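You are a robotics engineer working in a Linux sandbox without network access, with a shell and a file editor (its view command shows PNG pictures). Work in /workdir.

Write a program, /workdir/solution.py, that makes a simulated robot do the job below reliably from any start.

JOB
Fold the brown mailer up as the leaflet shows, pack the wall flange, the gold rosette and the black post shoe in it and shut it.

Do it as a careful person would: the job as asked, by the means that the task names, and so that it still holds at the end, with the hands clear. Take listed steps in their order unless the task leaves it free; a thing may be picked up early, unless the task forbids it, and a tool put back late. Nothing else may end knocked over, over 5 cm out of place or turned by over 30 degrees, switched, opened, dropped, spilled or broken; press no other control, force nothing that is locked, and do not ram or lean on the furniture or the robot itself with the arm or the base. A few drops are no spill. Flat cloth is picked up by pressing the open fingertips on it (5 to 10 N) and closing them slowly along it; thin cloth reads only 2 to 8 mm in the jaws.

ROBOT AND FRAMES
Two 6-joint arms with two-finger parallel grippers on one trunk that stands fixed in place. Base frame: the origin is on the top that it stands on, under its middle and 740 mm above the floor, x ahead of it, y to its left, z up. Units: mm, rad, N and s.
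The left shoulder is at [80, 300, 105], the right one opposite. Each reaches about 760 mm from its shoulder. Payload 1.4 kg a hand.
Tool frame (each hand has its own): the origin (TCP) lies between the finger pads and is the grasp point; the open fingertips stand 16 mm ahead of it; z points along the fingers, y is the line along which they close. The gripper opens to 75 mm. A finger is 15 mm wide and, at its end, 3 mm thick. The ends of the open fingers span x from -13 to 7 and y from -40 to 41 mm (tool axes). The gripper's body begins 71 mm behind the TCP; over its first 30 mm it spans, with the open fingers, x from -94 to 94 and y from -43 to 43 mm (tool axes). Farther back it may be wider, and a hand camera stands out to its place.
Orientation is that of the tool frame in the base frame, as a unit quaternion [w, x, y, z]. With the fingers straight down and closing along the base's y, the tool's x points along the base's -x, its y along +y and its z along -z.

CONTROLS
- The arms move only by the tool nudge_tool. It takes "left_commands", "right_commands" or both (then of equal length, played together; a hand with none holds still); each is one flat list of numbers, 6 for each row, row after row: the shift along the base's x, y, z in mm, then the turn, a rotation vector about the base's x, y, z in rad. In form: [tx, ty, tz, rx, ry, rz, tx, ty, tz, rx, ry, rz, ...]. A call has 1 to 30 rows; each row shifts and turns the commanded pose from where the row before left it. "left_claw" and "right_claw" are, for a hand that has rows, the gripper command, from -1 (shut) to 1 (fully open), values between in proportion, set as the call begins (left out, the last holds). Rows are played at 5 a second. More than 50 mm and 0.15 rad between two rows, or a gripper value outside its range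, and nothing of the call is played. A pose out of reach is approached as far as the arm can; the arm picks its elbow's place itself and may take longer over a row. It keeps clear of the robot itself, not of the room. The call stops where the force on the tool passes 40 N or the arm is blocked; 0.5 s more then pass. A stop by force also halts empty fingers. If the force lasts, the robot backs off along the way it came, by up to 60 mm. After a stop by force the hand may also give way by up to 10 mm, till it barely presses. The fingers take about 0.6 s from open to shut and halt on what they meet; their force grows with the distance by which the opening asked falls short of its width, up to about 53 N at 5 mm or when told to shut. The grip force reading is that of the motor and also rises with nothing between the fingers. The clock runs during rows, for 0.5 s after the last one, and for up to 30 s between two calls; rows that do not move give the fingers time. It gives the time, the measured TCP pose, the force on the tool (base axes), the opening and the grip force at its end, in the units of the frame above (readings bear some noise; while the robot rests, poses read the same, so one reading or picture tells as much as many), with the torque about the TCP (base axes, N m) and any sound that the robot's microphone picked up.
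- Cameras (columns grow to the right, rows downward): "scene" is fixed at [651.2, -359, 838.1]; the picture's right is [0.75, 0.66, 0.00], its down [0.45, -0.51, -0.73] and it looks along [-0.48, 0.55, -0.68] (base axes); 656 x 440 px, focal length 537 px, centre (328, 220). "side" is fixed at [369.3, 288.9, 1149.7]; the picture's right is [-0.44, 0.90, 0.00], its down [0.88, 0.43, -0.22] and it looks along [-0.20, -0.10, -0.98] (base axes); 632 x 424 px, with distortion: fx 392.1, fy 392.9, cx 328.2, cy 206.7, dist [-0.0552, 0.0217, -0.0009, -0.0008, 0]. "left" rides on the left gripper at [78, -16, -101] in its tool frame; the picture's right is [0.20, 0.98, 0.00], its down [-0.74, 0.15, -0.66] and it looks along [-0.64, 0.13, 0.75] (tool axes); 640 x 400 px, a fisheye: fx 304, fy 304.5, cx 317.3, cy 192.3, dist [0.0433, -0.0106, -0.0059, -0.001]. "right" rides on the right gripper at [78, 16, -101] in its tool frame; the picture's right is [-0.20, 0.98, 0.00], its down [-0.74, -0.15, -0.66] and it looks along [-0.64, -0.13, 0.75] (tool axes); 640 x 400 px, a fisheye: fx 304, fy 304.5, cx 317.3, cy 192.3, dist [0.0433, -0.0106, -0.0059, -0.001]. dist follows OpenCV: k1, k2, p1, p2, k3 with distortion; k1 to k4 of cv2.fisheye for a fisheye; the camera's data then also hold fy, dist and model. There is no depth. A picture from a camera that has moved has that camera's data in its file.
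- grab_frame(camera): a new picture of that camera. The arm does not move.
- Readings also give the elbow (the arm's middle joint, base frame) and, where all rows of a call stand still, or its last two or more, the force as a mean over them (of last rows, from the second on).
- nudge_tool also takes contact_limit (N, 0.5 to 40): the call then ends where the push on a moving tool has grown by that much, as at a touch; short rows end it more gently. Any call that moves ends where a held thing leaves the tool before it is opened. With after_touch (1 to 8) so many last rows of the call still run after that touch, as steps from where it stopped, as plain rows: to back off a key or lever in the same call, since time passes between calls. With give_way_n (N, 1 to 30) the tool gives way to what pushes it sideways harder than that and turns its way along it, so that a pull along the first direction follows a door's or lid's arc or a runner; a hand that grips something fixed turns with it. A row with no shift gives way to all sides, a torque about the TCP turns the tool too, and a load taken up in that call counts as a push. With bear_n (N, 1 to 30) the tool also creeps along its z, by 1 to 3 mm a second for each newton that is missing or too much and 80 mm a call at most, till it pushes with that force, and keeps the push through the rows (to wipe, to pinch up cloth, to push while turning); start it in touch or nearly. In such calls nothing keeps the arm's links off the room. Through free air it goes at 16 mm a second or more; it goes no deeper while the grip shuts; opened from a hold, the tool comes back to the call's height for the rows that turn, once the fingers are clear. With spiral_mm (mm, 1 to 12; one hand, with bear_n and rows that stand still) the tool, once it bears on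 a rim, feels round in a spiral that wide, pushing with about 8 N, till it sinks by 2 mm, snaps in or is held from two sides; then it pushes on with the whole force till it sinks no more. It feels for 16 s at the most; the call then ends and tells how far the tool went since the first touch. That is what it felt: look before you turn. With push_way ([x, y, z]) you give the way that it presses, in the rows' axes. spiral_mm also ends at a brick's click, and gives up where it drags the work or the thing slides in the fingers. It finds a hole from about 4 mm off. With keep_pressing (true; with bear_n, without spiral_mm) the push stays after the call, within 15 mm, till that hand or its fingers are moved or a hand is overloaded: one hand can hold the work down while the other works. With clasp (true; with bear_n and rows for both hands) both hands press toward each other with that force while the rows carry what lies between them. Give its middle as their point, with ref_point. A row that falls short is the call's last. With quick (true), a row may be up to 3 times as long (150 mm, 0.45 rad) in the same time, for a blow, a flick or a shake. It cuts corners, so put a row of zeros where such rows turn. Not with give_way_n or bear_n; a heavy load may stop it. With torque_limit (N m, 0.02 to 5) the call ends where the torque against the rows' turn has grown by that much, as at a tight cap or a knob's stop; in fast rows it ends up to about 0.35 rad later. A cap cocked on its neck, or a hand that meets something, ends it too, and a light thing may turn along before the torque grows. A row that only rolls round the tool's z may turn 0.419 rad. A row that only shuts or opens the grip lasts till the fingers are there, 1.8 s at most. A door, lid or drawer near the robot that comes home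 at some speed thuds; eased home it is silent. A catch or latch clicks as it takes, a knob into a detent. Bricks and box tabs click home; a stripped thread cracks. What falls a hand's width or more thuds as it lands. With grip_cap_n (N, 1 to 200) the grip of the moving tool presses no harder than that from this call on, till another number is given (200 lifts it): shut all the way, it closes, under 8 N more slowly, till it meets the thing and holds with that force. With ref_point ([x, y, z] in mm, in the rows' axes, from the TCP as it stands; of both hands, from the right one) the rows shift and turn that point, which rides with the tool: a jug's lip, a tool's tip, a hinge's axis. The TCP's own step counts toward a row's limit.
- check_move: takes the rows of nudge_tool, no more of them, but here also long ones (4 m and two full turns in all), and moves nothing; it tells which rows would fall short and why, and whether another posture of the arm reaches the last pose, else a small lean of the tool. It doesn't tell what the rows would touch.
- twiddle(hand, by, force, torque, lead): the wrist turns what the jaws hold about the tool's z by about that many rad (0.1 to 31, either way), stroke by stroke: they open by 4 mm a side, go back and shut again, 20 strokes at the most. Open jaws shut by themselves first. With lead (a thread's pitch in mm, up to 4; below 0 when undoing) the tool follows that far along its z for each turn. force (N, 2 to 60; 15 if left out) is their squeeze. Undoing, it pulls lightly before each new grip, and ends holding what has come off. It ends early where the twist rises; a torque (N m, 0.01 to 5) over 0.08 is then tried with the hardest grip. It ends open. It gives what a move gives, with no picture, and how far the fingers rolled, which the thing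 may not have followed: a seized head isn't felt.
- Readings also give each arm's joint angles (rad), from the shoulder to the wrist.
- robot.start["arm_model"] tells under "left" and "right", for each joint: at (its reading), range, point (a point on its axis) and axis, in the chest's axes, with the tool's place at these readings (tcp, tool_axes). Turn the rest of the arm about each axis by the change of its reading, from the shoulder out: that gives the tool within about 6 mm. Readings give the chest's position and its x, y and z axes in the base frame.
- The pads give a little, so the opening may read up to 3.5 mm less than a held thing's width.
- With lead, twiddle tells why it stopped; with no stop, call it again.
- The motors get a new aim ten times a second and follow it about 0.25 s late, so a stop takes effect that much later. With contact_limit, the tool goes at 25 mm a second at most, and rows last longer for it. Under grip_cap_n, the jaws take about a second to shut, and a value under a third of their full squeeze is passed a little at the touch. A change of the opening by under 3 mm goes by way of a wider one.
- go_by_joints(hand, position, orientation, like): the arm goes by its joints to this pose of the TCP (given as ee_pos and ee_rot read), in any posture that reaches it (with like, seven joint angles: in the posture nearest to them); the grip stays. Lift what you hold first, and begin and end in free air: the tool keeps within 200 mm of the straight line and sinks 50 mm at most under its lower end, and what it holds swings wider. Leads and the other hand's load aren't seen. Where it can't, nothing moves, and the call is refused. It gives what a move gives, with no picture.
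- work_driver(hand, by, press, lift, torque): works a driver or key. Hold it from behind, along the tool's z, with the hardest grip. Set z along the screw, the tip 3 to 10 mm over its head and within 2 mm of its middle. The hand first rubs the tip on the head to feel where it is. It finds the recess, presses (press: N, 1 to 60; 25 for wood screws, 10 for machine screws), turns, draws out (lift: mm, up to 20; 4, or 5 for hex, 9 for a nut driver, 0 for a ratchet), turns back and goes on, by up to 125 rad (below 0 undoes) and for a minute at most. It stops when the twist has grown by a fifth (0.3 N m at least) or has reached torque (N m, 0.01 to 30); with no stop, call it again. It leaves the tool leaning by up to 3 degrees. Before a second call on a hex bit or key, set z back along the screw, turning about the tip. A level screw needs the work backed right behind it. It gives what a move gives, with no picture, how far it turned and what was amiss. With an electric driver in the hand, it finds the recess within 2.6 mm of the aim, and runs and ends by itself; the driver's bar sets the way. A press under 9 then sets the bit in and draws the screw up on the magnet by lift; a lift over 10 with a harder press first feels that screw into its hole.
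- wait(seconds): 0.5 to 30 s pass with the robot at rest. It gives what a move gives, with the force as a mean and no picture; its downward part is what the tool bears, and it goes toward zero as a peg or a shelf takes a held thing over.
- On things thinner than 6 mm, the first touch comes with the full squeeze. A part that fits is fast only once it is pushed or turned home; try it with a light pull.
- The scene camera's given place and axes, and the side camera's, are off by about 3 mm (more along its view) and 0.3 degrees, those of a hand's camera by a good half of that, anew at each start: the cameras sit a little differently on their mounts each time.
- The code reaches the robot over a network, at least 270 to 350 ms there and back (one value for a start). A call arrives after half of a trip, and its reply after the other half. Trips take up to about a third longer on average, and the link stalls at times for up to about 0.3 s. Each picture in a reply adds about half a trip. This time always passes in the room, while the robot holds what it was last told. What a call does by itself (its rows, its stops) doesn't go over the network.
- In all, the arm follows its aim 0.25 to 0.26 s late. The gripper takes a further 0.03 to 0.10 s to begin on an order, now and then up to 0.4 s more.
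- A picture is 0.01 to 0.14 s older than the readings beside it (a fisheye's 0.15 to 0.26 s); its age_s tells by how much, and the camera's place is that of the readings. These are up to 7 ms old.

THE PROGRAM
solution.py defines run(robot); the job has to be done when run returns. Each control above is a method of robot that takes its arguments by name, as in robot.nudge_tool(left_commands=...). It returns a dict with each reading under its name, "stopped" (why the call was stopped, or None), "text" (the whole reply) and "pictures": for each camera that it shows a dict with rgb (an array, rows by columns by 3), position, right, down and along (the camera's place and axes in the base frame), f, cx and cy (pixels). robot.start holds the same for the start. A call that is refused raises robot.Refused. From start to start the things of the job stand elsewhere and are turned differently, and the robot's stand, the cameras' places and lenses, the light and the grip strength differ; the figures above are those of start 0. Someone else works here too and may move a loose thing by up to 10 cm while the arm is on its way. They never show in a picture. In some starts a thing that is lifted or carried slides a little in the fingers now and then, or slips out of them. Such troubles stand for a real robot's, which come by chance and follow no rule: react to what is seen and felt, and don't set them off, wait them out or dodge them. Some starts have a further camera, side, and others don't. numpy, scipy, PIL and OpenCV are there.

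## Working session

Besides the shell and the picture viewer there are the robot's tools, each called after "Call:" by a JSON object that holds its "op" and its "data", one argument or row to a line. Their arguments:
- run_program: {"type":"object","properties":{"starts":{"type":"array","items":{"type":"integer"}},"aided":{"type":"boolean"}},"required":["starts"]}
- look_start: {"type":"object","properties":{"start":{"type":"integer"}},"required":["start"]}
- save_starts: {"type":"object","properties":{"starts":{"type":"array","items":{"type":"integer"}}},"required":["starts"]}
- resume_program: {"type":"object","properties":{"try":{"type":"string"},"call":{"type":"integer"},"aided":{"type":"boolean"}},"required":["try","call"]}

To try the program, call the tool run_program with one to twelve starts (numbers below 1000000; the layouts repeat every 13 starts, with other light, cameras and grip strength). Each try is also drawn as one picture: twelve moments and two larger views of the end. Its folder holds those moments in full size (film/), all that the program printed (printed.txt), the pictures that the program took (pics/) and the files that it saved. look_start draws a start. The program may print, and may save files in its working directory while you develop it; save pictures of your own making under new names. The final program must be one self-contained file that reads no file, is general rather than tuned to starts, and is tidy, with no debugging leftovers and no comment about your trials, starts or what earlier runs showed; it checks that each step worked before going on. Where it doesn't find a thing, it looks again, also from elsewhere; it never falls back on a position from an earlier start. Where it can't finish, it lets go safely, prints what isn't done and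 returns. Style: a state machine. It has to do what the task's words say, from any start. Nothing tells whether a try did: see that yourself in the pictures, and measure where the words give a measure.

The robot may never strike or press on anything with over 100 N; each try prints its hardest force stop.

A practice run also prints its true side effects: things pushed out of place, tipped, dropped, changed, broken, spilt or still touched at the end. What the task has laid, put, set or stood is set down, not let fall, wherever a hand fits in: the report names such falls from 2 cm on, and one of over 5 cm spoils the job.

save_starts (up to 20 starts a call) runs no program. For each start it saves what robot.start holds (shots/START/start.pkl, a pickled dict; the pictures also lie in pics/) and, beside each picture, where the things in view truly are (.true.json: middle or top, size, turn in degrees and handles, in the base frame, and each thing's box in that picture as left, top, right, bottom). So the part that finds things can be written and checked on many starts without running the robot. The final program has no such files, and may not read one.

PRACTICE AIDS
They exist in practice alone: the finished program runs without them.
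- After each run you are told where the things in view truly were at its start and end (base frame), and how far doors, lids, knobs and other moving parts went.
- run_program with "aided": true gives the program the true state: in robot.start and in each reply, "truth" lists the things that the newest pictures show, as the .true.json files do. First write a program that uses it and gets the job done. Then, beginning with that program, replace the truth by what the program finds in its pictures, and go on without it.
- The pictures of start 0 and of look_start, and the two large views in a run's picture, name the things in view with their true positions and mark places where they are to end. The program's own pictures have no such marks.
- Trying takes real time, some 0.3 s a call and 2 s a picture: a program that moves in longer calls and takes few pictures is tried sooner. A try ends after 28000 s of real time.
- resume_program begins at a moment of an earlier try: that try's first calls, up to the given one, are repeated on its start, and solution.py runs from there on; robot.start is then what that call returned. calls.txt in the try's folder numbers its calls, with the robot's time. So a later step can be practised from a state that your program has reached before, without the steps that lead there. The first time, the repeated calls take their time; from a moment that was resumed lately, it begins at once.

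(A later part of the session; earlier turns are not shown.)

```bash
cd /workdir; for s in 16911 18211; do echo == $s; grep -E '^(>|##|!!|  =|  T|STOP|END)' runs/088_start$s/log.txt | cut -c1-200 | head -120; done
```

```text
== 16911
## 0 SURVEY t0 wall0 cpu1
  = 38 t58 survey (138,78,-74) err -2,-1,0.3 
## 38 FIND_PARTS t58 wall52 cpu6
## 43 FLAPS t67 wall61 cpu8
> 43 prise 27 left m24 RBe roll=46 [123.  86.   3.]
  = 61 t113 look (138,76,-73) err -2,-2,-0.0  RBe=25
> 61 crease 16 right m14 RBe first=51 last=108 [125.  86.  11.]
  = 78 t153 look (137,78,-73) err -2,-1,0.2  RBe=62
> 78 slide right RBe (155,111,-49)
  = 91 t182 look (154,112,-49) err -2,-1,0.0  RBe=62
> 91 prise 27 left m24 front roll=46 [ 78. -93.   3.]
  = 109 t222 look (154,111,-49) err -1,-2,0.4  front=21 RBe=60
> 109 slide right RBe (190,177,-37)
  = 123 t253 look (191,176,-37) err -0,-2,-0.3  front=23? RBe=62
> 123 crease 17 left m15 front first=59 last=108 [  45. -100.   12.]
  = 140 t290 look (189,178,-37) err 1,-2,-0.0  front=63 RBe=61 LFe=0/-18!
> 140 slide right front (189,79,-37)
  = 154 t325 look (193,85,-37) err -1,-3,0.4  front=64 RBe=60
> 154 crease 19 left m18 front first=78 last=156 [-45. -78.  40.]
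  = 171 t361 look (196,87,-37) err -0,-2,0.4  front=90 RFe=-18 RBe=61 LFe=-23?
> 171 slide right RBe (106,21,-85)
  = 185 t397 look (107,24,-85) err -0,-2,0.1  front=89 RFe=-18 RBe=62 LFe=-23?
> 185 crease 18 left m16 RBe first=88 last=152 [112.  86.  21.]
  = 202 t436 look (108,25,-85) err -0,-2,0.4  front=90 RFe=-20? RBe=91 LFe=-24
> 202 prise 16 right m24 LBe roll=46 [-123.   86.    3.]
  = 223 t493 look (109,23,-84) err 1,-1,-0.3  front=90 RFe=-20 RBe=89 LFe=-24? LBe=20?
> 223 crease 12 left m13 LBe first=56 last=108 [-132.   86.   10.]
  = 242 t534 look (108,17,-85) err 0,-1,-0.3  front=90 RFe=-20? RBe=92 LFe=-23 LBe=61
> 242 crease 16 right m14 LBe first=97 last=152 [-113.   86.   20.]
  = 260 t582 look (109,19,-85) err 0,-1,-0.2  front=90 RFe=-20 RBe=89 LFe=-24? LBe=91
## 260 BACK_WALL t582 wall535 cpu93
> 260 raise_back_wall 13 left m12 LBe [-95.  87.  33.]
  = 283 t649 look (107,22,-85) err 0,-1,0.2  front=92 back=40 RFe=-22 RBe=91 LFe=-24 LBe=90
## 283 STATION t649 wall595 cpu97
> 283 slide right front (197,55,-109)
  = 297 t682 look (195,54,-109) err -1,-1,0.1  front=89? back=39 RFe=-20 RBe=90 LFe=-23? LBe=89?
## 297 EARS t682 wall626 cpu103
> 297 fold_front_ear 12 right m19 RFe last=100 [127. -69.  41.] | left m25  [-185.    0.    3.]
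  = 325 t738 look (195,56,-109) err -1,1,-0.0  front=90 back=40? RFe=57? RBe=89 LFe=-24 LBe=88
> 325 fold_front_ear 16 right m14 RFe last=151 [114. -28.  41.] | left m25  [-215.    0.    3.]
  = 353 t790 look (195,56,-109) err -1,0,-0.1  front=90? back=40? RFe=88? RBe=89 LFe=-24 LBe=88
> 353 prise 17 left m14 Li roll=34 [-212.    0.    3.]
  = 374 t833 look (196,58,-109) err 0,2,0.2  front=90 back=40 RFe=88 RBe=91? LFe=-24 LBe=89 Li=11/15!
> 374 slide left front (196,25,-121)
  = 387 t862 look (198,29,-119) err -0,1,-0.2  front=90 back=39 RFe=87? RBe=91? LFe=-22 LBe=88 Li=13
> 387 fold_front_ear 23 left m20 LFe last=100 [-127.  -69.   41.] | right m22  [185.   0.   3.]
  = 412 t911 look (197,30,-119) err -1,2,-0.3  front=90? back=38? RFe=87 RBe=90 LFe=56 LBe=88 Li=11/15!
> 412 fold_front_ear 16 left m14 LFe last=151 [-114.  -28.   41.] | right m25  [215.   0.   3.]
!! 416   920 s  setback in folding in the front ears: the stroke is out of reach
  = 423 t928 look (197,29,-119) err -1,1,-0.5  front=90? back=40? RFe=88 RBe=89 LFe=55 LBe=88 Li=11/15!
> 423 fold_front_ear 15 left m14 LFe last=151 [-114.  -28.   41.] | right m25  [185.   0.   3.]
!! 427   941 s  setback in folding in the front ears: the stroke is out of reach
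  = 434 t948 look (198,28,-119) err -0,0,-0.1  front=90? back=40? RFe=87 RBe=88 LFe=56 LBe=88 Li=11
> 434 fold_front_ear 12 left m10 LFe last=151 [-114.  -28.   41.] | right m22  [140.   0.   3.]
  = 459 t998 look (198,30,-119) err -0,2,-0.3  front=90? back=39? RFe=87 RBe=89 LFe=86 LBe=88 Li=11/15!
> 459 slide right front (198,195,-83)
  = 473 t1029 look (199,191,-84) err 1,1,-0.3  front=90? back=39? RFe=88? RBe=88 LFe=87? LBe=88 Li=10/15!
> 473 prise 18 left m15 Ri roll=34 [212.   0.   3.]
!! ROUTE 474 left 5 -3 4
  = 488 t1065 look (199,194,-84) err 1,3,-0.4  front=90 back=39 RFe=89 RBe=88 Ri=6/14! LFe=86 LBe=89? Li=12?
## 488 SIDE_WALLS t1065 wall971 cpu148
> 488 slide left front (199,95,-96)
  = 501 t1095 look (195,99,-98) err -2,1,0.2 TILT 19 front=98/85! back=22/38! lid=-4 RFe=88? RBe=93? Ri=7? LFe=86 LBe=89 Li=11
  = 506 t1115 look (194,102,-98) err -3,4,-0.3 TILT 19 front=101/85! back=18/38! RFe=89? RBe=93/89! Ri=7? LFe=88 LBe=89 Li=11
!! 506  1115 s  setback in rolling in the side walls: there is no way to roll in a side wall
  = 512 t1138 look (201,98,-98) err 4,-0,0.0 TILT 19 front=111/85! back=21/38! RFe=87 RBe=90 Ro=4? Ri=11? LFe=89 LBe=89 Li=7/15!
!! 512  1138 s  setback in rolling in the side walls: there is no way to roll in a side wall
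## 512 EARS t1138 wall1057 cpu189
  = 516 t1146 look (196,102,-98) err -1,4,-0.2 TILT 19 front=112? back=19? RFe=88 RBe=93/89! Ro=4? Ri=14 LFe=89 LBe=89 Li=7/15!
!! 516  1146 s  setback in folding in the front ears: there is no way to prise up the side flap
  = 529 t1160 look (205,98,-98) err 8,-0,-0.0 TILT 19 front=110? back=21/38! RFe=89 RBe=90 Ro=5? Rt=3? Ri=14? LFe=91 LBe=88 Li=-1/15!
!! 529  1160 s  setback in folding in the front ears: there is no way to prise up the side flap
  = 533 t1172 look (198,102,-98) err 1,4,-0.2 TILT 19 front=112? back=20/38! RFe=90 RBe=92 Ro=6? Rt=3? Ri=14? LFe=91 LBe=89 Li=-0/15!
!! 533  1172 s  setback in folding in the front ears: there is no way to prise up the side flap
  = 548 t1189 look (208,97,-98) err 11,-1,0.1 TILT 19 front=109/85! back=20/38! RFe=92? RBe=90? Ri=13 LFe=94/87! LBe=88 Lt=-3 Li=-4/15!
!! 548  1189 s  setback in folding in the front ears: there is no way to prise up the side flap
  = 552 t1201 look (199,103,-98) err 2,5,-0.5 TILT 19 front=104/85! back=20/38! RFe=92? RBe=92? Rt=3 Ri=14 LFe=94/87! LBe=90 Lt=-3 Li=-3/15!
!! 552  1201 s  setback in folding in the front ears: there is no way to prise up the side flap
> 552 slide left front (181,70,-122)
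!! 566  1229 s  setback in folding in the front ears: the card is not between the pads
  = 572 t1237 look (198,100,-98) err 5,2,-0.2  front=87 back=36 RFe=88? RBe=90? Ri=8? LFe=90 LBe=88 Li=-2/15!
> 572 slide left front (180,67,-122)
  = 586 t1271 look (182,71,-122) err 6,4,-0.6  front=90 back=37 RFe=87 RBe=91 Ri=9? LFe=89 LBe=88
> 586 prise 18 left m15 Li roll=40 [-212.    0.    3.]
  = 605 t1308 look (178,67,-122) err 5,4,0.1  front=90 back=37 lid=-3 RFe=88? RBe=90? Rt=3? Ri=6? LFe=89 LBe=89 Li=24/30!
## 605 SIDE_WALLS t1308 wall1220 cpu226
> 605 slide left front (232,133,-86)
  = 618 t1338 look (233,132,-86) err 5,3,-0.4  front=91 back=37 RFe=86 RBe=92 Rt=4? Ri=8? LFe=89 LBe=91 Li=25?
> 618 roll_in 5 right m10 s=1 [252.  38.   6.] | left m10 LBe [-95.  73.  51.]
!! 621  1348 s  setback in rolling in the side walls: the stroke is out of reach
  = 629 t1356 look (234,131,-86) err 6,2,-0.1  front=91 back=37 RFe=89? RBe=91? Rt=4? Ri=8? LFe=88 LBe=90 Li=26/30!
> 629 slide right front (144,-17,-104)
  = 643 t1407 look (152,-18,-104) err 8,2,-0.0  front=90? back=37 RFe=90 RBe=89 Rt=4/-1! Ri=8? LFe=87? LBe=90 Li=27?
> 643 roll_in 11 left m11 s=-1 [-252.   38.    6.] | right m11 RBe [95. 72. 51.]
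  T 663 before front=89? back=89? Ro=-0 Rt=-1 Ri=14? RFe=87 RBe=94 Lo=11 Lt=1 Li=86 LFe=84 LBe=85 err [11.4  8.1 -3.8] tilt 0
STOP wall time
END 673 SIDE_WALLS t1467 wall1381 cpu258 setbacks 11 rss360
== 18211
## 0 SURVEY t0 wall0 cpu1
  = 40 t58 survey (137,76,-74) err -3,-3,0.3 
## 40 FIND_PARTS t58 wall53 cpu6
## 45 FLAPS t67 wall62 cpu7
> 45 prise 27 left m24 RBe roll=46 [123.  86.   3.]
  = 63 t113 look (137,75,-73) err -3,-3,-0.0  RBe=26
> 63 crease 16 right m14 RBe first=52 last=108 [124.  86.  11.]
  = 80 t152 look (139,76,-73) err -2,-3,0.3  RBe=61
> 80 slide right RBe (157,109,-49)
  = 93 t180 look (152,107,-49) err -2,-4,0.2  RBe=63
> 93 prise 24 left m24 front roll=46 [ 78. -93.   3.]
  = 111 t221 look (152,106,-49) err -2,-4,0.3  front=23 RBe=58
> 111 slide right RBe (188,172,-37)
  = 125 t252 look (192,169,-38) err -0,-4,0.3  front=25? RBe=61
> 125 crease 17 left m15 front first=61 last=108 [ 45. -99.  13.]
  = 142 t289 look (191,169,-38) err 1,-5,0.4  front=63 RBe=59 LFe=-1/-17!
> 142 slide right front (191,70,-38)
  = 156 t324 look (194,72,-38) err -0,-6,0.3  front=64 RBe=60
> 156 slide right front (176,-27,58)
  = 169 t358 look (172,-24,57) err -1,-5,0.2  front=63 RBe=60 LFe=-2/-13!
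> 169 crease 20 left m18 front first=89 last=156 [ 78. -81.  39.]
  = 186 t398 look (175,-28,57) err -0,-4,0.1  front=88 RFe=-25 RBe=61 LFe=-26?
> 186 slide left front (193,38,33)
  = 199 t430 look (192,36,34) err 1,-5,-0.4  front=90 RFe=-21 RBe=60 LFe=-26?
> 199 crease 19 left m17 RBe first=60 last=152 [108.  86.  24.]
  = 215 t467 look (200,38,34) err 2,-5,0.2  front=89 RFe=-20 RBe=89 LFe=-25?
> 215 slide left RBe (128,104,-86)
  = 229 t503 look (116,109,-80) err 3,-6,0.7  front=78/71! RFe=-20 RBe=91 LFe=-23
> 229 slide left RBe (224,109,76)
  = 243 t542 look (226,104,75) err 1,-4,0.3  front=74 RFe=-21 RBe=90 LFe=-20?
> 243 crease 20 left m18 front first=88 last=156 [-45. -72.  43.]
  = 259 t576 look (226,103,76) err 3,-4,0.6  front=89 RFe=-21/-25! RBe=90 LFe=-25
> 259 slide left RBe (118,37,-92)
  = 275 t616 look (123,39,-92) err 6,-5,0.0  front=82 RFe=-26? RBe=91 LFe=-27
> 275 prise 16 left m15 LBe roll=34 [-123.   86.    3.]
  = 292 t654 look (122,43,-92) err 5,-4,-0.1  front=82 RFe=-25? RBe=90 LFe=-27 LBe=17
> 292 crease 9 left m8 LBe first=62 last=108 [-134.   86.   10.]
  = 308 t686 look (122,39,-93) err 5,-4,0.3  front=83 RFe=-25? RBe=90 LFe=-27 LBe=61
> 308 crease 16 right m14 LBe first=97 last=152 [-114.   86.   19.]
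  = 327 t731 look (123,39,-93) err 6,-5,0.1  front=86 RFe=-25 RBe=89 LFe=-28? LBe=91?
## 327 BACK_WALL t731 wall694 cpu118
> 327 slide left RBe (195,237,-33)
  = 343 t767 look (188,205,-28) err 9,-7,-0.1  front=79/53! RFe=-26? RBe=91 LFe=-20? LBe=86
## 343 FLAPS t767 wall731 cpu127
> 343 slide left front (188,73,-40)
!! 351   790 s  setback in folding up the front wall and the back ears: the card is not between the pads
  = 355 t797 look (185,205,-28) err 6,-6,0.2  front=78/56! RFe=-26/-15! RBe=91 LFe=-19? LBe=88
> 355 slide left front (185,73,-40)
!! 365   818 s  setback in folding up the front wall and the back ears: the card is not between the pads
  = 369 t825 look (184,202,-27) err 7,-6,0.5  front=77/62! RFe=-24/-14! RBe=90 LFe=-17? LBe=89
  = 373 t831 look (184,202,-27) err 7,-6,0.7  front=68/62! RFe=-25/-14! RBe=91 LFe=-11? LBe=89
!! 373   831 s  setback in folding up the front wall and the back ears: there is no way to fold the front wall
> 373 slide right front (184,-29,-3)
!! 378   850 s  setback in folding up the front wall and the back ears: a fingertip has landed on the card's edge
  = 385 t859 look (180,210,-24) err 5,-5,0.2  front=65 RFe=-14 RBe=90 LFe=-11? LBe=89?
> 385 slide right front (180,45,-36)
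  = 399 t887 look (184,47,-36) err 5,-6,0.2  front=71 RFe=-15 RBe=89 LFe=-15 LBe=90?
> 399 crease 21 left m19 front first=97 last=156 [-45. -76.  42.]
  = 416 t923 look (185,45,-36) err 5,-6,-0.3  front=92 lid=3 RFe=-24 RBe=85/89! LFe=-24 LBe=90
## 416 BACK_WALL t923 wall889 cpu159
> 416 slide left front (203,111,84)
  = 430 t955 look (206,110,83) err 5,-6,-0.4  front=91 RFe=-24/-18! RBe=86/60! LFe=-24 LBe=91
> 430 slide left front (167,210,-156)
  = 442 t977 look (218,210,-151) err 2,-7,0.2  front=93 RFe=-26/-107! RBe=71/65! LFe=-23 LBe=87
## 442 FLAPS t977 wall949 cpu163
> 442 slide left LBe (128,45,-91)
  = 455 t1009 look (148,42,-89) err 4,-7,-0.2  front=96 RFe=-26? RBe=67? LFe=-23/-6! LBe=90
> 455 slide left front (130,42,-89)
  = 468 t1038 look (137,37,-89) err 4,-7,-0.3  front=95 RFe=-28? RBe=65 LFe=-22/-4! LBe=87
> 468 crease 18 left m16 RBe first=91 last=152 [111.  87.  22.]
  = 484 t1067 look (139,37,-89) err 5,-7,-0.1  front=92 RFe=-23? RBe=90 LFe=-11 LBe=89
## 484 BACK_WALL t1067 wall1048 cpu177
> 484 slide left RBe (175,136,19)
  = 498 t1106 look (181,132,18) err 5,-7,0.1  front=92 RFe=-23/-76! RBe=91 LFe=-8? LBe=89/142!
> 498 slide left front (175,235,-149)
  = 514 t1138 look (217,222,-145) err 3,-7,0.4  front=92 RFe=-21/-117! RBe=84/64! LFe=-2/38! LBe=86
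> 514 slide left front (181,222,-145)
  = 527 t1164 look (219,223,-145) err 2,-7,0.5  front=92 RFe=-22/-112! RBe=72/64! LFe=-3/38! LBe=89
## 527 FLAPS t1164 wall1163 cpu190
> 527 slide left LBe (111,25,-85)
  = 542 t1196 look (158,86,-91) err 4,-6,0.1  front=94 RFe=-24/-108! RBe=65 LFe=-4/39! LBe=90
> 542 crease 20 left m17 RBe first=91 last=152 [111.  86.  22.]
  = 558 t1234 look (160,87,-90) err 4,-7,0.5  front=94 RFe=-21? RBe=90 LFe=-4/39! LBe=89
## 558 BACK_WALL t1234 wall1256 cpu205
> 558 slide left RBe (178,252,-138)
  = 570 t1259 look (184,209,-132) err 4,-7,-0.2  front=94 RFe=-23/-60! RBe=92 LFe=-3/38! LBe=87
> 570 slide left front (184,242,-144)
  = 582 t1278 look (198,215,-135) err 3,-6,0.2  front=91 RFe=-28 RBe=92 LFe=-3/24! LBe=89
> 582 raise_back_wall 13 left m13 LBe [-95.  89.  32.]
!! 585  1286 s  setback in raising the back wall: the stroke is out of reach
  = 591 t1293 look (199,215,-135) err 4,-6,0.3  front=91 RFe=-30? RBe=91 LFe=-3/24! LBe=88
> 591 slide left front (163,215,-159)
  = 603 t1314 look (195,197,-142) err 2,-4,-0.3  front=87 RFe=-28 RBe=91 LFe=-3/24! LBe=88
> 603 raise_back_wall 12 left m11 LBe [-95.  78.  34.]
STOP wall time
END 616 BACK_WALL t1367 wall1412 cpu223 setbacks 5 rss327
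```

```bash
cd /workdir; wc src/*; cat src/m7_job.py
```

```text
   146    588   4306 src/m0_head.py
   178   1282   8796 src/m1_arm.py
   147    795   5862 src/m2_mailer.py
   405   2724  22427 src/m3_sight.py
    49    345   2513 src/m3b_parts.py
   349   2512  20677 src/m4_plan.py
   182   1189   9853 src/m5_body.py
   165    918   8128 src/m5_eyes.py
   837   5469  42149 src/m6_ops.py
   244   1015   9786 src/m7_job.py
  2702  16837 134497 total


# ------------------------------------------------------------------------------- state machine

class State(Enum):
    SURVEY = "finding the mailer"
    FIND_PARTS = "finding the parts"
    FLAPS = "folding up the front wall and the back ears"
    BACK_WALL = "raising the back wall"
    STATION = "sliding the mailer to where both hands reach it"
    EARS = "folding in the front ears"
    SIDE_WALLS = "rolling in the side walls"
    PACK = "packing the parts"
    LID_FLAPS = "folding the tuck flap and the wings"
    WINGS = "bringing the wings in"
    TUCK = "shutting the lid"
    INSPECT = "checking that the mailer stays shut"
    DONE = "done"


MOST_VISITS = 40        # to one state
MOST_SETBACKS = 30


class Job:
    """Each state has a method of its name, which does one step if what was last seen calls for it, and returns the next."""

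    def __init__(self, robot):
        self.world = World()
        self.body = Body(robot, self.world)
        self.eyes = Eyes(self.body, self.world)
        self.state, self.visits = State.SURVEY, Counter()
        self.setbacks = 0
        self.failures = 0       # of steps, one after the other
        self.slides = 0         # since the last other step
        self.undo = []          # what has to be done, from last to first, if the present step fails
        self.latest = None      # the hand and the last pose of the latest stroke
        self.put_back = None    # returns the part last picked up to its place
        self.unsure = set()     # parts that have to be looked for again
        self.packed = []

    def run(self):
        try:
            while self.state is not State.DONE:
                self.advance()
            print("The mailer is folded, packed and shut.")
        except (GiveUp, self.body.robot.Refused) as reason:
            self.unwind()
            self.clear_hands()
            states = list(State)
            print(f"Stopped: {reason}. Not done:", "; ".join(state.value for state in states[states.index(self.state):-1]))

    def advance(self):
        self.visits[self.state] += 1
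        if self.visits[self.state] > MOST_VISITS:
            raise GiveUp("no progress in " + self.state.value)
        try:
            self.state = getattr(self, self.state.name.lower())()
        except Setback as setback:
            self.recover(setback)

    # The states

    def survey(self):
        self.eyes.survey(with_hands=self.setbacks > 1)
        return State.FIND_PARTS

    def find_parts(self):
        """The parts lie in a row along their board, which the hands and the mailer have to keep clear of."""
        self.eyes.find_parts(list(PARTS))
        row = np.array(list(self.world.parts.values()))
        middle = row.mean(0)
        x, y, _ = np.linalg.svd(row - middle)[2][0]
        self.world.board = on_table((middle[0], middle[1], np.degrees(np.arctan2(-x, y))))
        return State.FLAPS

    def flaps(self):
        return self.work_on(flap_steps(self.world), State.BACK_WALL)

    def back_wall(self):
        if self.world.angles["back"] > 30:
            return State.STATION
        if self.world.angles["back"] < 10 and flap_steps(self.world):
            return State.FLAPS
        return self.work_on([back_wall_step(self.world)])

    def station(self):
        legs = self.body.planner.way_to(MAIN_STATION) if self.slides < 3 else []
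        if legs:
            self.slide(legs)
            return State.STATION
        self.slides = 0
        return State.PACK if all(is_locked(self.world.angles, s) for s in (1, -1)) else State.EARS

    def ears(self):
        return self.work_on(ear_steps(self.world), State.SIDE_WALLS)

    def side_walls(self):
        if ear_steps(self.world):
            return State.EARS
        sides = [s for s in (1, -1) if not is_locked(self.world.angles, s)]
        return self.work_on([roll_in_step(self.world, s) for s in sides], State.STATION)

    def pack(self):
        name = next((name for name in PARTS if name not in self.packed), None)
        if name is None:
            return State.LID_FLAPS
        if any(arm.loaded for arm in self.body.arms.values()):
            self.put_back()
        elif name in self.unsure:
            self.eyes.find_parts([name])
            self.unsure.remove(name)
        elif not self.world.has_inside(name):
            self.work_on([pack_step(self.body.planner, name)])
            if name not in self.unsure and self.world.has_inside(name) and not self.eyes.sees_packed(self.latest[0], name):
                self.unsure.add(name)
        else:
            self.packed.append(name)
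        return State.PACK

    def lid_flaps(self):
        for name, last in (("tuck", 98), (("wing", 1), 95), (("wing", -1), 95)):
            if self.world.angles[name] < 33:
                return self.work_on(lid_flap_steps(self.world, name, last))
        wide = [s for s in (1, -1) if self.world.angles["wing", s] < 59 and self.visits[self.state] < 14]
        return self.work_on([overbend_step(self.world, s) for s in wide], State.WINGS, needed=False)

    def wings(self):
        """Wings that are between the walls keep the lid low; caught on the walls' tops, they do not."""
        angles = self.world.angles
        inside = angles["lid"] > 33 and all(angles["wing", s] > 72 for s in (1, -1))
        return self.work_on([] if inside else [wings_step(self.world)], State.TUCK)

    def tuck(self):
        angles, slope = self.world.angles, lid_slope(self.world.angles)
        if slope < 7:
            return State.INSPECT
        if self.world.footing(self.world.place) < -50:
            raise GiveUp("the mailer has come too near the table's edge")
        if slope > 65 or (slope > 40 and min(angles["wing", s] for s in (1, -1)) < 66):
            return State.WINGS
        if slope < 36:
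            return self.work_on([shut_step(self.world) if flap_is_inside(angles) else reopen_step(self.world)])
        return self.work_on([tuck_step(self.world)])

    def inspect(self):
        self.clear_hands()
        self.body.wait(5)
        self.look([RIGHT], {"lid": (30, 100)})
        if lid_slope(self.world.angles) > 7:
            return State.TUCK
        self.clear_hands()
        return State.DONE

    # What the states have in common

    def work_on(self, steps, then=None, needed=True):
        """Do the best of these steps, or slide the mailer to where it can be done; with no step left, go on to then."""
        if not steps:
            return then
        step, ways, legs = self.body.planner.choose(steps, slide=self.slides < 3)
        if step is None:
            self.slides = 0
            if not needed:
                return then
            self.look([HANDS[self.setbacks % 2]], {})
            raise Setback("there is no way to " + steps[0].name)
        if legs:
            self.slide(legs)
        else:
            self.slides = 0
            self.report(step.name)
            self.attempt(step.run, ways, step.sweep)
        return self.state

    def slide(self, legs):
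        self.slides += 1
        for way, path in legs:
            self.report("slide the mailer")
            self.attempt(partial(slide, path), [way])
            off = self.world.place - path[-1]
            if norm(vec(off[0], off[1], 2 * wrap(off[2]))) > 25:
                return

    def attempt(self, run, ways, sweep=()):
        """Do a step with these strokes, and look at what has come of it."""
        passed = [dict(self.world.angles)]
        self.undo, self.latest = [], None
        try:
            self.body.park(OTHER[ways[-1].hand])
            run(self, *ways)
            self.undo, self.failures = [], 0
        except Setback as setback:
            self.failures += 1
            passed += sweep
            if self.latest:
                self.body.planner.shunned.append(self.latest)
            self.recover(setback)
        passed.append(self.world.angles)
        spans = {name: sorted(angles[name] for angles in passed) for name in free_hinges(self.world.angles)}
        ranges = {name: (span[0] - (6 if abs(span[0]) < 6 else 12), span[-1] + 20)
                  for name, span in spans.items() if np.ptp(span) > 6}
        self.look([way.hand for way in ways], ranges)

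    def look(self, hands, ranges):
        """If the mailer is not seen at once, it may have tipped back, or its flaps may stand otherwise than expected."""
        world = self.world
        for _ in range(3):
            with suppress(Unseen):
                return self.eyes.look(hands, ranges)
            ranges = {name: (world.angles[name] - 45, world.angles[name] + 45) for name in free_hinges(world.angles)} | ranges
            hands = [OTHER[hands[0]]]
            if 10 < world.angles["back"] < 70:
                flaps = [way for s in (1, -1) for way in pressing_ways(world, s, 35)]
                for way in self.body.planner.rate([flaps], world.place[None])[1][0] or ():
                    with suppress(Setback):
                        right_mailer(self, way)
        raise GiveUp("the mailer can no longer be made out")

    def recover(self, setback):
        self.report(f"setback in {self.state.value}: {setback}")
        self.unwind()
        if isinstance(setback, Lost):
            self.unsure.add(setback.name)
        self.setbacks += 1
        if self.setbacks > MOST_SETBACKS:
            raise GiveUp("too much went wrong in " + self.state.value)

    def report(self, text):
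        print(f"{self.body.reply['time_s']:5.0f} s  {text}")

    def unwind(self):
        while self.undo:
            with suppress(Setback):
                self.undo.pop()()

    def clear_hands(self):
        for hand in HANDS:
            with suppress(Setback):
                self.body.park(hand)


def run(robot):
    Job(robot).run()
```

```bash
cd /workdir; cat src/m4_plan.py
```

```text
# ------------------------------------------------------------------------------------ planning

AMPLE = 25.0        # a margin (mm) beyond which more is no better
JOINT_EFFORT = vec(3, 3, 3, 2, 2, 1)
BASE_X = (40.0, 292.0)          # the mailer's base, and any card that is pressed on, is kept within this, on the table


@dataclass
class World:
    """What is known of the things of the job."""
    place: np.ndarray = None                    # the mailer's x, y and yaw
    angles: dict = field(default_factory=lambda: dict.fromkeys(HINGES, 0.0))
    board: np.ndarray = None                    # the board's pose, if it has been seen
    parts: dict = field(default_factory=dict)   # the middle of each part's underside, as last seen
    free_x: tuple = (-190.0, 436.0)             # no leaflet stands between these

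    @property
    def pose(self):
        return on_table(self.place)

    def holds(self, points):
        """Whether points are over the inside of the mailer."""
        return (np.abs(carry(inverse(self.pose), points)[..., :2]) < (88, 55)).all(-1)

    def has_inside(self, name):
        return self.holds(self.parts[name][None])[0]

    def spots(self, centre, reach, others):
        """Spots round centre on which a part may stand beside these others: on the table, on the board or in the mailer."""
        spots = centre * (1, 1, 0) + grid(*[np.arange(-half, half + 1, 6) for half in np.broadcast_to(reach, 2)], [0])
        on_board = self.board is None or block_gap(spots, self.board, BOARD / 2) < 0
        spots[:, 2] = np.where(self.holds(spots), CARD, BOARD[2] * on_board)
        for name in others:
            spots = spots[norm((spots - self.parts[name])[:, :2]) > 38]
        return spots

    def having(self, changes):
        return {**self.angles, **changes}

    def room_gap(self, points, board=True):
        """The gap between points and the things round the free middle of the table."""
        x, z = points[..., 0], points[..., 2]
        gap = 0.85 * (np.minimum(self.free_x[1] - x, x - self.free_x[0]) + 0.55 * z)
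        if board:
            gap = np.minimum(gap, z - 33 if self.board is None else block_gap(points, self.board, LADEN_BOARD))
        return gap

    def head_room(self, places, angles):
        """How far the raised parts of the mailer, folded like this, are from everything at each of these places."""
        points = card_points(angles)
        points = carry(on_table(places), points[points[:, 2] > min(12, points[:, 2].max() - 1)])
        x, y, z = points[..., 0], points[..., 1], points[0, :, 2]
        pole = np.hypot(x, y) - np.interp(z, (48, 55, 85, 95), (48, 36, 36, 20))
        arms = np.hypot(x - 55, np.abs(y) - 300) - np.interp(z, (58, 75), (45, 62))
        return np.minimum.reduce([pole, arms, self.room_gap(points) + 5]).min(-1)

    def footing(self, places):
        """How far the base is inside the part of the table that is known to be there, at each of these places."""
        support = np.vstack([PANELS["base"].outline, (0, 56 + 50 * (self.angles["back"] < 30))])
        x = carry(on_table(places), np.c_[support, np.zeros(5)])[..., 0]
        return np.minimum(BASE_X[1] - x, x - BASE_X[0]).min(-1)

    def standing_room(self, places):
        """How freely the mailer stands at each of these places. With its back wall up, it must not overhang at all."""
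        poses = on_table(places)
        points = carry(poses, card_points(self.angles, 120))
        corners = carry(inverse(poses) @ self.board, grid((-0.5, 0.5), (-0.5, 0.5), [0.7]) * BOARD)
        board = np.minimum(block_gap(points, self.board, LADEN_BOARD).min(-1), card_gap(self.angles, corners, 0))
        return np.minimum.reduce([self.head_room(places, self.angles), self.room_gap(points, False).min(-1) + 5, board - 7,
                                  self.footing(places) + (AMPLE if self.angles["back"] < 30 else 10)])


@dataclass
class Stroke:
    """One hand's way of doing its share of a step: the key poses, in the mailer's axes."""
    hand: str
    poses: np.ndarray
    merit: float            # the margin to the card and the table, less what speaks against this way
    how: dict


def stroke(hand, keys, touched=(), penalty=0.0, **how):
    """keys: the hand's pose, its opening and the hinge angles at some moments of the stroke."""
    gap = AMPLE
    for pose, opening, angles in keys:
        centres, radii = hand_spheres(hand, opening)
        centres, n = carry(pose, centres), 2 * len(FINGER)
        gap = min(gap, 12 + 2 * card_gap(angles, centres[:n], radii[:n], touched),
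                  8 + card_gap(angles, centres[n:], radii[n:]), 12 + 2 * (centres[:, 2] - radii).min())
    return Stroke(hand, np.array([key[0] for key in keys]), gap - penalty, how)


@dataclass
class Step:
    """Something to be done to the mailer: run(job, *strokes) does it, with one stroke out of each role."""
    name: str
    run: callable
    roles: list
    sweep: list             # hinge angles that the mailer goes through
    worth: float = 0.0
    outcome: dict = None    # the hinge angles with which the mailer must then get on to the station
    station: tuple = None


class Planner:
    def __init__(self, arms, world):
        self.arms, self.world = arms, world
        self.shunned = []       # hands and last poses of strokes that have failed

    def margins(self, way, places):
        """The arm's least margin over a stroke at each place, and its guarded points where that is above zero."""
        margin = np.full(len(places), -99.0)
        poses = on_table(places)[:, None] @ way.poses
        q, slack = backward(way.hand, poses)
        near = np.flatnonzero(np.minimum(slack, joint_margin(q)).min(-1) > -4)
        q, slack = self.arms[way.hand].solve(poses[near])
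        links = forward(way.hand, q)
        if "press" in way.how:
            q = q + joint_torques(links, -np.outer(way.how["press"], EZ), links.pose[..., :3, 3]) / STIFFNESS
            links, slack = forward(way.hand, q), np.minimum(slack, joint_margin(q))
        points = guarded_points(way.hand, links)
        margin[near] = np.minimum.reduce([3 * slack, body_gap(way.hand, links),
                                          self.world.room_gap(points, "part" not in way.how).min(-1) + 10]).min(-1)
        if "footing" in way.how:
            margin = np.minimum(margin, 15 + 2 * (BASE_X[1] - carry(on_table(places), way.how["footing"][None])[:, 0, 0]))
        for hand, pose in self.shunned:
            if hand == way.hand:
                alike = norm((poses[:, -1] - pose)[:, :3].reshape(-1, 12) * np.tile((150, 150, 150, 1), 3)) < 35
                margin[alike] = np.minimum(margin[alike], AMPLE) - 8
        return margin, dict(zip(near, points.astype(np.float32)))

    def rate(self, roles, places):
        """For each place of the mailer, the best score and the strokes that reach it: a worker's, then a holder's."""
        scores, points, ways = [], [], []
        for role in roles:
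            ways.append([way for way in role if way.merit > 0])
            rated = [self.margins(way, places) for way in ways[-1]]
            points.append([p for _, p in rated])
            scores.append(np.array([np.minimum(np.minimum(m, AMPLE), way.merit) + 0.1 * way.merit + 0.02 * np.minimum(m, 60)
                                    for way, (m, _) in zip(ways[-1], rated)]).reshape(-1, len(places)))
        best, chosen = np.zeros(len(places)), [None] * len(places)
        if not all(ways):
            return best, chosen
        for i in np.flatnonzero(np.min([score.max(0) for score in scores], 0) > 0):
            ranks = [[k for k in np.argsort(-score[:, i]) if score[k, i] > 0] for score in scores]
            for k in ranks[0][:12]:
                own = scores[0][k, i]
                if own <= best[i]:
                    break
                if len(roles) == 1:
                    best[i], chosen[i] = own, [ways[0][k]]
                    continue
                helpers = [m for m in ranks[1] if ways[1][m].hand != ways[0][k].hand][:30]
                if helpers:
                    worker, holders = points[0][k][i], np.array([points[1][m][i][-1:] for m in helpers])
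                    uncrossed = SIGN[ways[0][k].hand] * (worker[..., 0, 1] - holders[..., 0, 1]) - 50
                    apart = np.minimum(arms_gap(worker, holders) + 12, uncrossed).min(-1)
                    team = np.minimum(np.minimum(own, scores[1][helpers, i]), apart) + 0.01 * np.minimum(apart, 80)
                    if team.max() > best[i]:
                        best[i], chosen[i] = team.max(), [ways[0][k], ways[1][helpers[team.argmax()]]]
        return best, chosen

    def choose(self, steps, slide=True, stride=2):
        """The best of these steps at the best place: the step, its strokes and the slides that lead there."""
        floor = Floor(self, sliding_holds(self.world) if slide else [], stride=stride)
        cells = np.argwhere((floor.effort < 1e5) & ((floor.room > 2.5 * stride) | (floor.effort == 0)))
        best, onward = (-np.inf, None, None, []), {}
        for step in steps:
            effort = floor.effort + (155 if step.station is None else 45) * (floor.effort > 0)
            effort = effort + 400 * (self.world.angles["back"] > 30) * (self.world.footing(floor.grid) < -10)
            if step.station is not None:
                key = tuple(step.outcome.values())
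                if key not in onward:
                    later = replace(self.world, angles=step.outcome)
                    way_on = Floor(Planner(self.arms, later), sliding_holds(later), step.station, stride)
                    onward[key] = np.minimum(way_on.effort, 250)
                effort = effort + onward[key]
            effort = effort[tuple(cells.T)]
            for batch in np.split(np.argsort(effort), range(1, len(cells), 150)):
                batch = batch[22 + step.worth - 0.08 * effort[batch] > best[0]]
                if not len(batch):
                    break
                places = floor.grid[tuple(cells[batch].T)]
                room = np.min([self.world.head_room(places, angles) for angles in step.sweep], 0)
                batch, places, room = batch[room > 3], places[room > 3], room[room > 3]
                if len(batch):
                    scores, chosen = self.rate(step.roles, places)
                    scores = np.minimum(scores, room + 10)
                    values = np.minimum(scores, 20 + scores / 15) + step.worth - 0.08 * effort[batch]
                    values[scores <= 5] = -np.inf
                    if values.max() > best[0]:
                        best = (values.max(), step, chosen[values.argmax()], floor.legs(tuple(cells[batch[values.argmax()]])))
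        return self.choose(steps, slide, 1) if best[1] is None and floor.holds and stride > 1 else best[1:]

    def way_to(self, station):
        """The slides that bring the mailer as near to a station as there is room for; none if it is about there."""
        def distance(places):
            off = places - station
            return norm(np.stack([off[..., 0], 0.6 * off[..., 1], 2 * wrap(off[..., 2])], -1))

        floor = Floor(self, sliding_holds(self.world))
        cost = distance(floor.grid) + 0.05 * floor.effort + 4 * np.maximum(15 - floor.room, 0) + 10 * (floor.effort > 0)
        cell = np.unravel_index(cost.argmin(), cost.shape)
        legs = floor.legs(cell)
        if legs and distance(floor.grid[cell]) < 28 and self.world.standing_room(vec(*station)[None])[0] > 12:
            legs[-1] = (legs[-1][0], np.vstack([legs[-1][1], station]))
        return legs

    def free_margin(self, hand, q, card=True):
        """The margin of the arm at these joint angles to everything that it should not touch."""
        arm, other = self.arms[hand], self.arms[OTHER[hand]]
        read = forward(hand, q)
        centres, radii = arm_spheres(hand, arm.links(q), arm.opening, arm.loaded)
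        outreach = cross(read.points[4] - read.points[0], read.axes[1])[..., 2]
        gaps = [3 * joint_margin(q) + 5, body_gap(hand, read) + 5, outreach - 60, 93 - np.abs(np.degrees(q[..., 4]) - 90),
                arms_gap(guarded_points(hand, read), guarded_points(other.hand, forward(other.hand, other.q))) + 5,
                (self.world.room_gap(centres) - radii).min(-1), (centres[..., 2] - radii).min(-1) - 15]
        if card and self.world.place is not None:
            local = (centres - self.world.pose[:3, 3]) @ self.world.pose[:3, :3]
            gaps.append(card_gap(self.world.angles, local, radii) - 8)
        return np.minimum.reduce(gaps)

    def vantage(self, hand, mount, points, unlike=(), steep=25):
        """A pose of the hand from which its camera, at mount, has a good view of points, unlike those at other joint angles."""
        arm, rng = self.arms[hand], np.random.default_rng(len(unlike))
        heading, slope, roll = np.radians(rng.uniform((0, steep, -70), (360, 85, 70), (6000, 3))).T
        axes = rotation(EZ, heading) @ rotation(EX, -np.pi / 2 - slope) @ rotation(EZ, roll)
        eye = points.mean(0) + rng.normal(0, 35, (6000, 3)) - rng.uniform(220, 420, (6000, 1)) * axes[..., 2]
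        cameras = frame(axes @ rotation(EX, -0.25), eye)
        q, margin = arm.solve(cameras @ inverse(mount))
        q, cameras = (values[(margin > 6) & (np.abs(q[:, 0]) < 1.4)] for values in (q, cameras))
        local = carry(inverse(cameras), points)
        side, up = np.degrees(np.arctan2(local[..., :2], local[..., 2:])).T
        value = ((np.abs(side) < 52) & (up > -34) & (up < 8)).mean(0) * (300 / norm(local).mean(-1)) ** 0.5
        value = value * np.minimum(0.2 - cameras[:, 2, 2], 1) - 0.015 * norm((q - arm.q) * JOINT_EFFORT)
        if len(unlike):
            value += 0.25 * np.minimum(norm(q[:, None] - np.array(unlike)).min(-1), 1.5)
        for batch in np.array_split(np.argsort(-value), len(value) // 60 + 1):
            free = batch[self.free_margin(hand, q[batch]) > 18] if len(batch) else []
            if len(free):
                return arm.links(q[free[0]]).pose
        return None

    def route(self, hand, goal):
        """Joint angles to pass through on a short, free way to goal."""
        arm, start = self.arms[hand], self.arms[hand].q
        ends = np.minimum(self.free_margin(hand, np.array([start, goal])) - 2, AMPLE)

        def rating(stops):
            legs = np.concatenate([along(a, b, np.arange(1, 15) / 14) for a, b in zip(stops, stops[1:])], -2)
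            travelled = np.cumsum(norm(np.diff(legs, axis=-2, prepend=start + 0 * legs[..., :1, :]) * JOINT_EFFORT), -1)
            wanted = np.minimum(np.minimum(ends[0] + 30 * travelled, ends[1] + 30 * (travelled[..., -1:] - travelled)), 18)
            lack = np.maximum(wanted - self.free_margin(hand, legs), 0).max(-1)
            return -lack * np.minimum(0.3 + lack / 10, 1.5) - travelled[..., -1]

        def exits(q, other):
            """Joint angles near one end of the way: with the hand drawn up, back or in, or the whole arm lifted."""
            links = arm.links(q)
            back, inward = -links.pose[:3, 2], -cross(links.axes[1], EZ)
            offsets = [far * way / norm(way) for way in (EZ, back, EZ + back, EZ + inward) for far in (50, 120)]
            near, margin = arm.solve(shift(offsets) @ links.pose)
            lifts = [vec(0, -up, -up * fold, up * fold, 0, 0) for up in (0.15, 0.3, 0.5) for fold in (0, 0.7)]
            return np.vstack([near[margin > 0], q + lifts, q + (other - q) / 3])

        rng = np.random.default_rng(0)
        best, stops = rating([start, goal]), []
        direct = norm((goal - start) * JOINT_EFFORT)
        for spread in (0, 0.12, 0.25, 0.15, 0.08, 0.15, 0.08):
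            if best > -1.2 * direct - 1.2:
                break
            if spread:
                centre = stops or [start + (goal - start) / 3, goal - (goal - start) / 3]
                vias = [c + rng.normal(0, spread, (120, 6)) * (rng.random((120, 1)) < 0.7) for c in centre]
            else:
                vias = np.array(list(itertools.product(exits(start, goal), exits(goal, start)))).swapaxes(0, 1)
            ratings = rating([start + 0 * vias[0], *vias, goal + 0 * vias[0]])
            if ratings.max() > best:
                best, stops = ratings.max(), [via[ratings.argmax()] for via in vias]
        return stops + [goal]


class Floor:
    """The places to which the mailer can be slid by the given holds, and the effort of getting there from origin.

    The places are every cell, or every second one, of a lattice; the cells in between tell how freely the mailer passes."""
    REGRIP = 14.0
    SPACING = vec(9, 16.5, 6)

    def __init__(self, planner, holds, origin=None, stride=2):
        world, axes = planner.world, []
        for now, step, (low, high) in zip(world.place, stride * self.SPACING, ((100, 270), (-330, 330))):
            first, last = min(np.ceil((low - now) / step), 0), max((high - now) // step, 0)
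            axes.append(now + step / stride * np.arange(stride * first, stride * last + 1))
        lattice = np.stack(np.meshgrid(*axes, world.place[2] + np.arange(0, 360, self.SPACING[2]), indexing="ij"), -1)
        room = np.array([world.standing_room(row.reshape(-1, 3)).reshape(row.shape[:2]) for row in lattice])
        self.grid, self.room = (values[::stride, ::stride, ::stride] for values in (lattice, room))
        self.holds = [hold for hold in holds if hold.merit > 0]
        off = self.grid - (world.place if origin is None else origin)
        off = norm(off[..., :2]) + np.abs(wrap(off[..., 2])) + (0 if origin is None else 100 * (self.room < 5))
        self.start = np.unravel_index(off.argmin(), off.shape)
        least = min(4 if stride > 1 else -3, self.room[self.start] - 1)
        places, free = self.grid.reshape(-1, 3), np.flatnonzero(self.room > least)
        margin = np.full((len(self.holds), len(places)), -99.0)
        for row, hold in zip(margin, self.holds):
            row[free] = np.minimum(planner.margins(hold, places[free])[0], hold.merit + 8)
        margin = margin.reshape(-1, *self.room.shape)
        tightness = 0.2 * np.maximum(20 - margin, 0) + 0.08 * np.maximum(15 - self.room, 0)
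        self.toll = np.where(margin > 3, stride * tightness, 1e6)
        self.moves = []     # the neighbour that a cell is reached from, and the effort of that for each cell
        for move in filter(any, itertools.product((-1, 0, 1), repeat=3)):
            midway = np.roll(room, -vec(*move).astype(int) * (stride // 2), (0, 1, 2))[::stride, ::stride, ::stride]
            length = norm(vec(*move) * (0.25, 0.45, 0.5)) + 0.08 * np.maximum(15 - midway, 0) + 0.3 * np.maximum(4 - midway, 0)
            self.moves.append((move, np.where(midway > least, stride * length, 1e6)))
        self.cost = np.full(margin.shape, 1e6)
        self.effort = np.full(self.room.shape, 1e6)
        self.effort[self.start] = 0
        self.spread()

    def spread(self):
        """Carry the least effort on from cell to cell, for each hold, till nothing changes."""
        for _ in range(120):
            cost = np.minimum(self.cost, self.effort + self.REGRIP + 3 * self.toll)
            padded = np.pad(cost, ((0, 0), (1, 1), (1, 1), (0, 0)), constant_values=1e6)
            padded = np.pad(padded, ((0, 0), (0, 0), (0, 0), (1, 1)), "wrap")
            arrival = np.full(cost.shape, 1e6)
            for (i, j, k), length in self.moves:
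                beside = padded[:, 1 + i:, 1 + j:, 1 + k:][:, :cost.shape[1], :cost.shape[2], :cost.shape[3]]
                arrival = np.minimum(arrival, beside + length)
            cost = np.minimum(cost, arrival + self.toll)
            if not self.holds or (cost >= self.cost).all():
                break
            self.cost, self.effort = cost, np.minimum(self.effort, cost.min(0))

    def legs(self, goal):
        """The holds, each with its list of places, that take the mailer to the grid's cell goal."""
        legs, cell = [], goal
        while cell != self.start:
            h = self.cost[(slice(None), *cell)].argmin()
            cost, path = self.cost[h], [cell]
            while cost[cell] < self.effort[cell] + self.REGRIP + 3 * self.toll[h][cell] - 1e-6:
                cells = [((cell[0] + i, cell[1] + j, (cell[2] + k) % cost.shape[2]), length[cell])
                         for (i, j, k), length in self.moves
                         if 0 <= cell[0] + i < cost.shape[0] and 0 <= cell[1] + j < cost.shape[1]]
                cell = min(cells, key=lambda c: cost[c[0]] + c[1])[0]
                path.insert(0, cell)
            legs.insert(0, (self.holds[h], np.array([self.grid[c] for c in path])))
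        return legs
```

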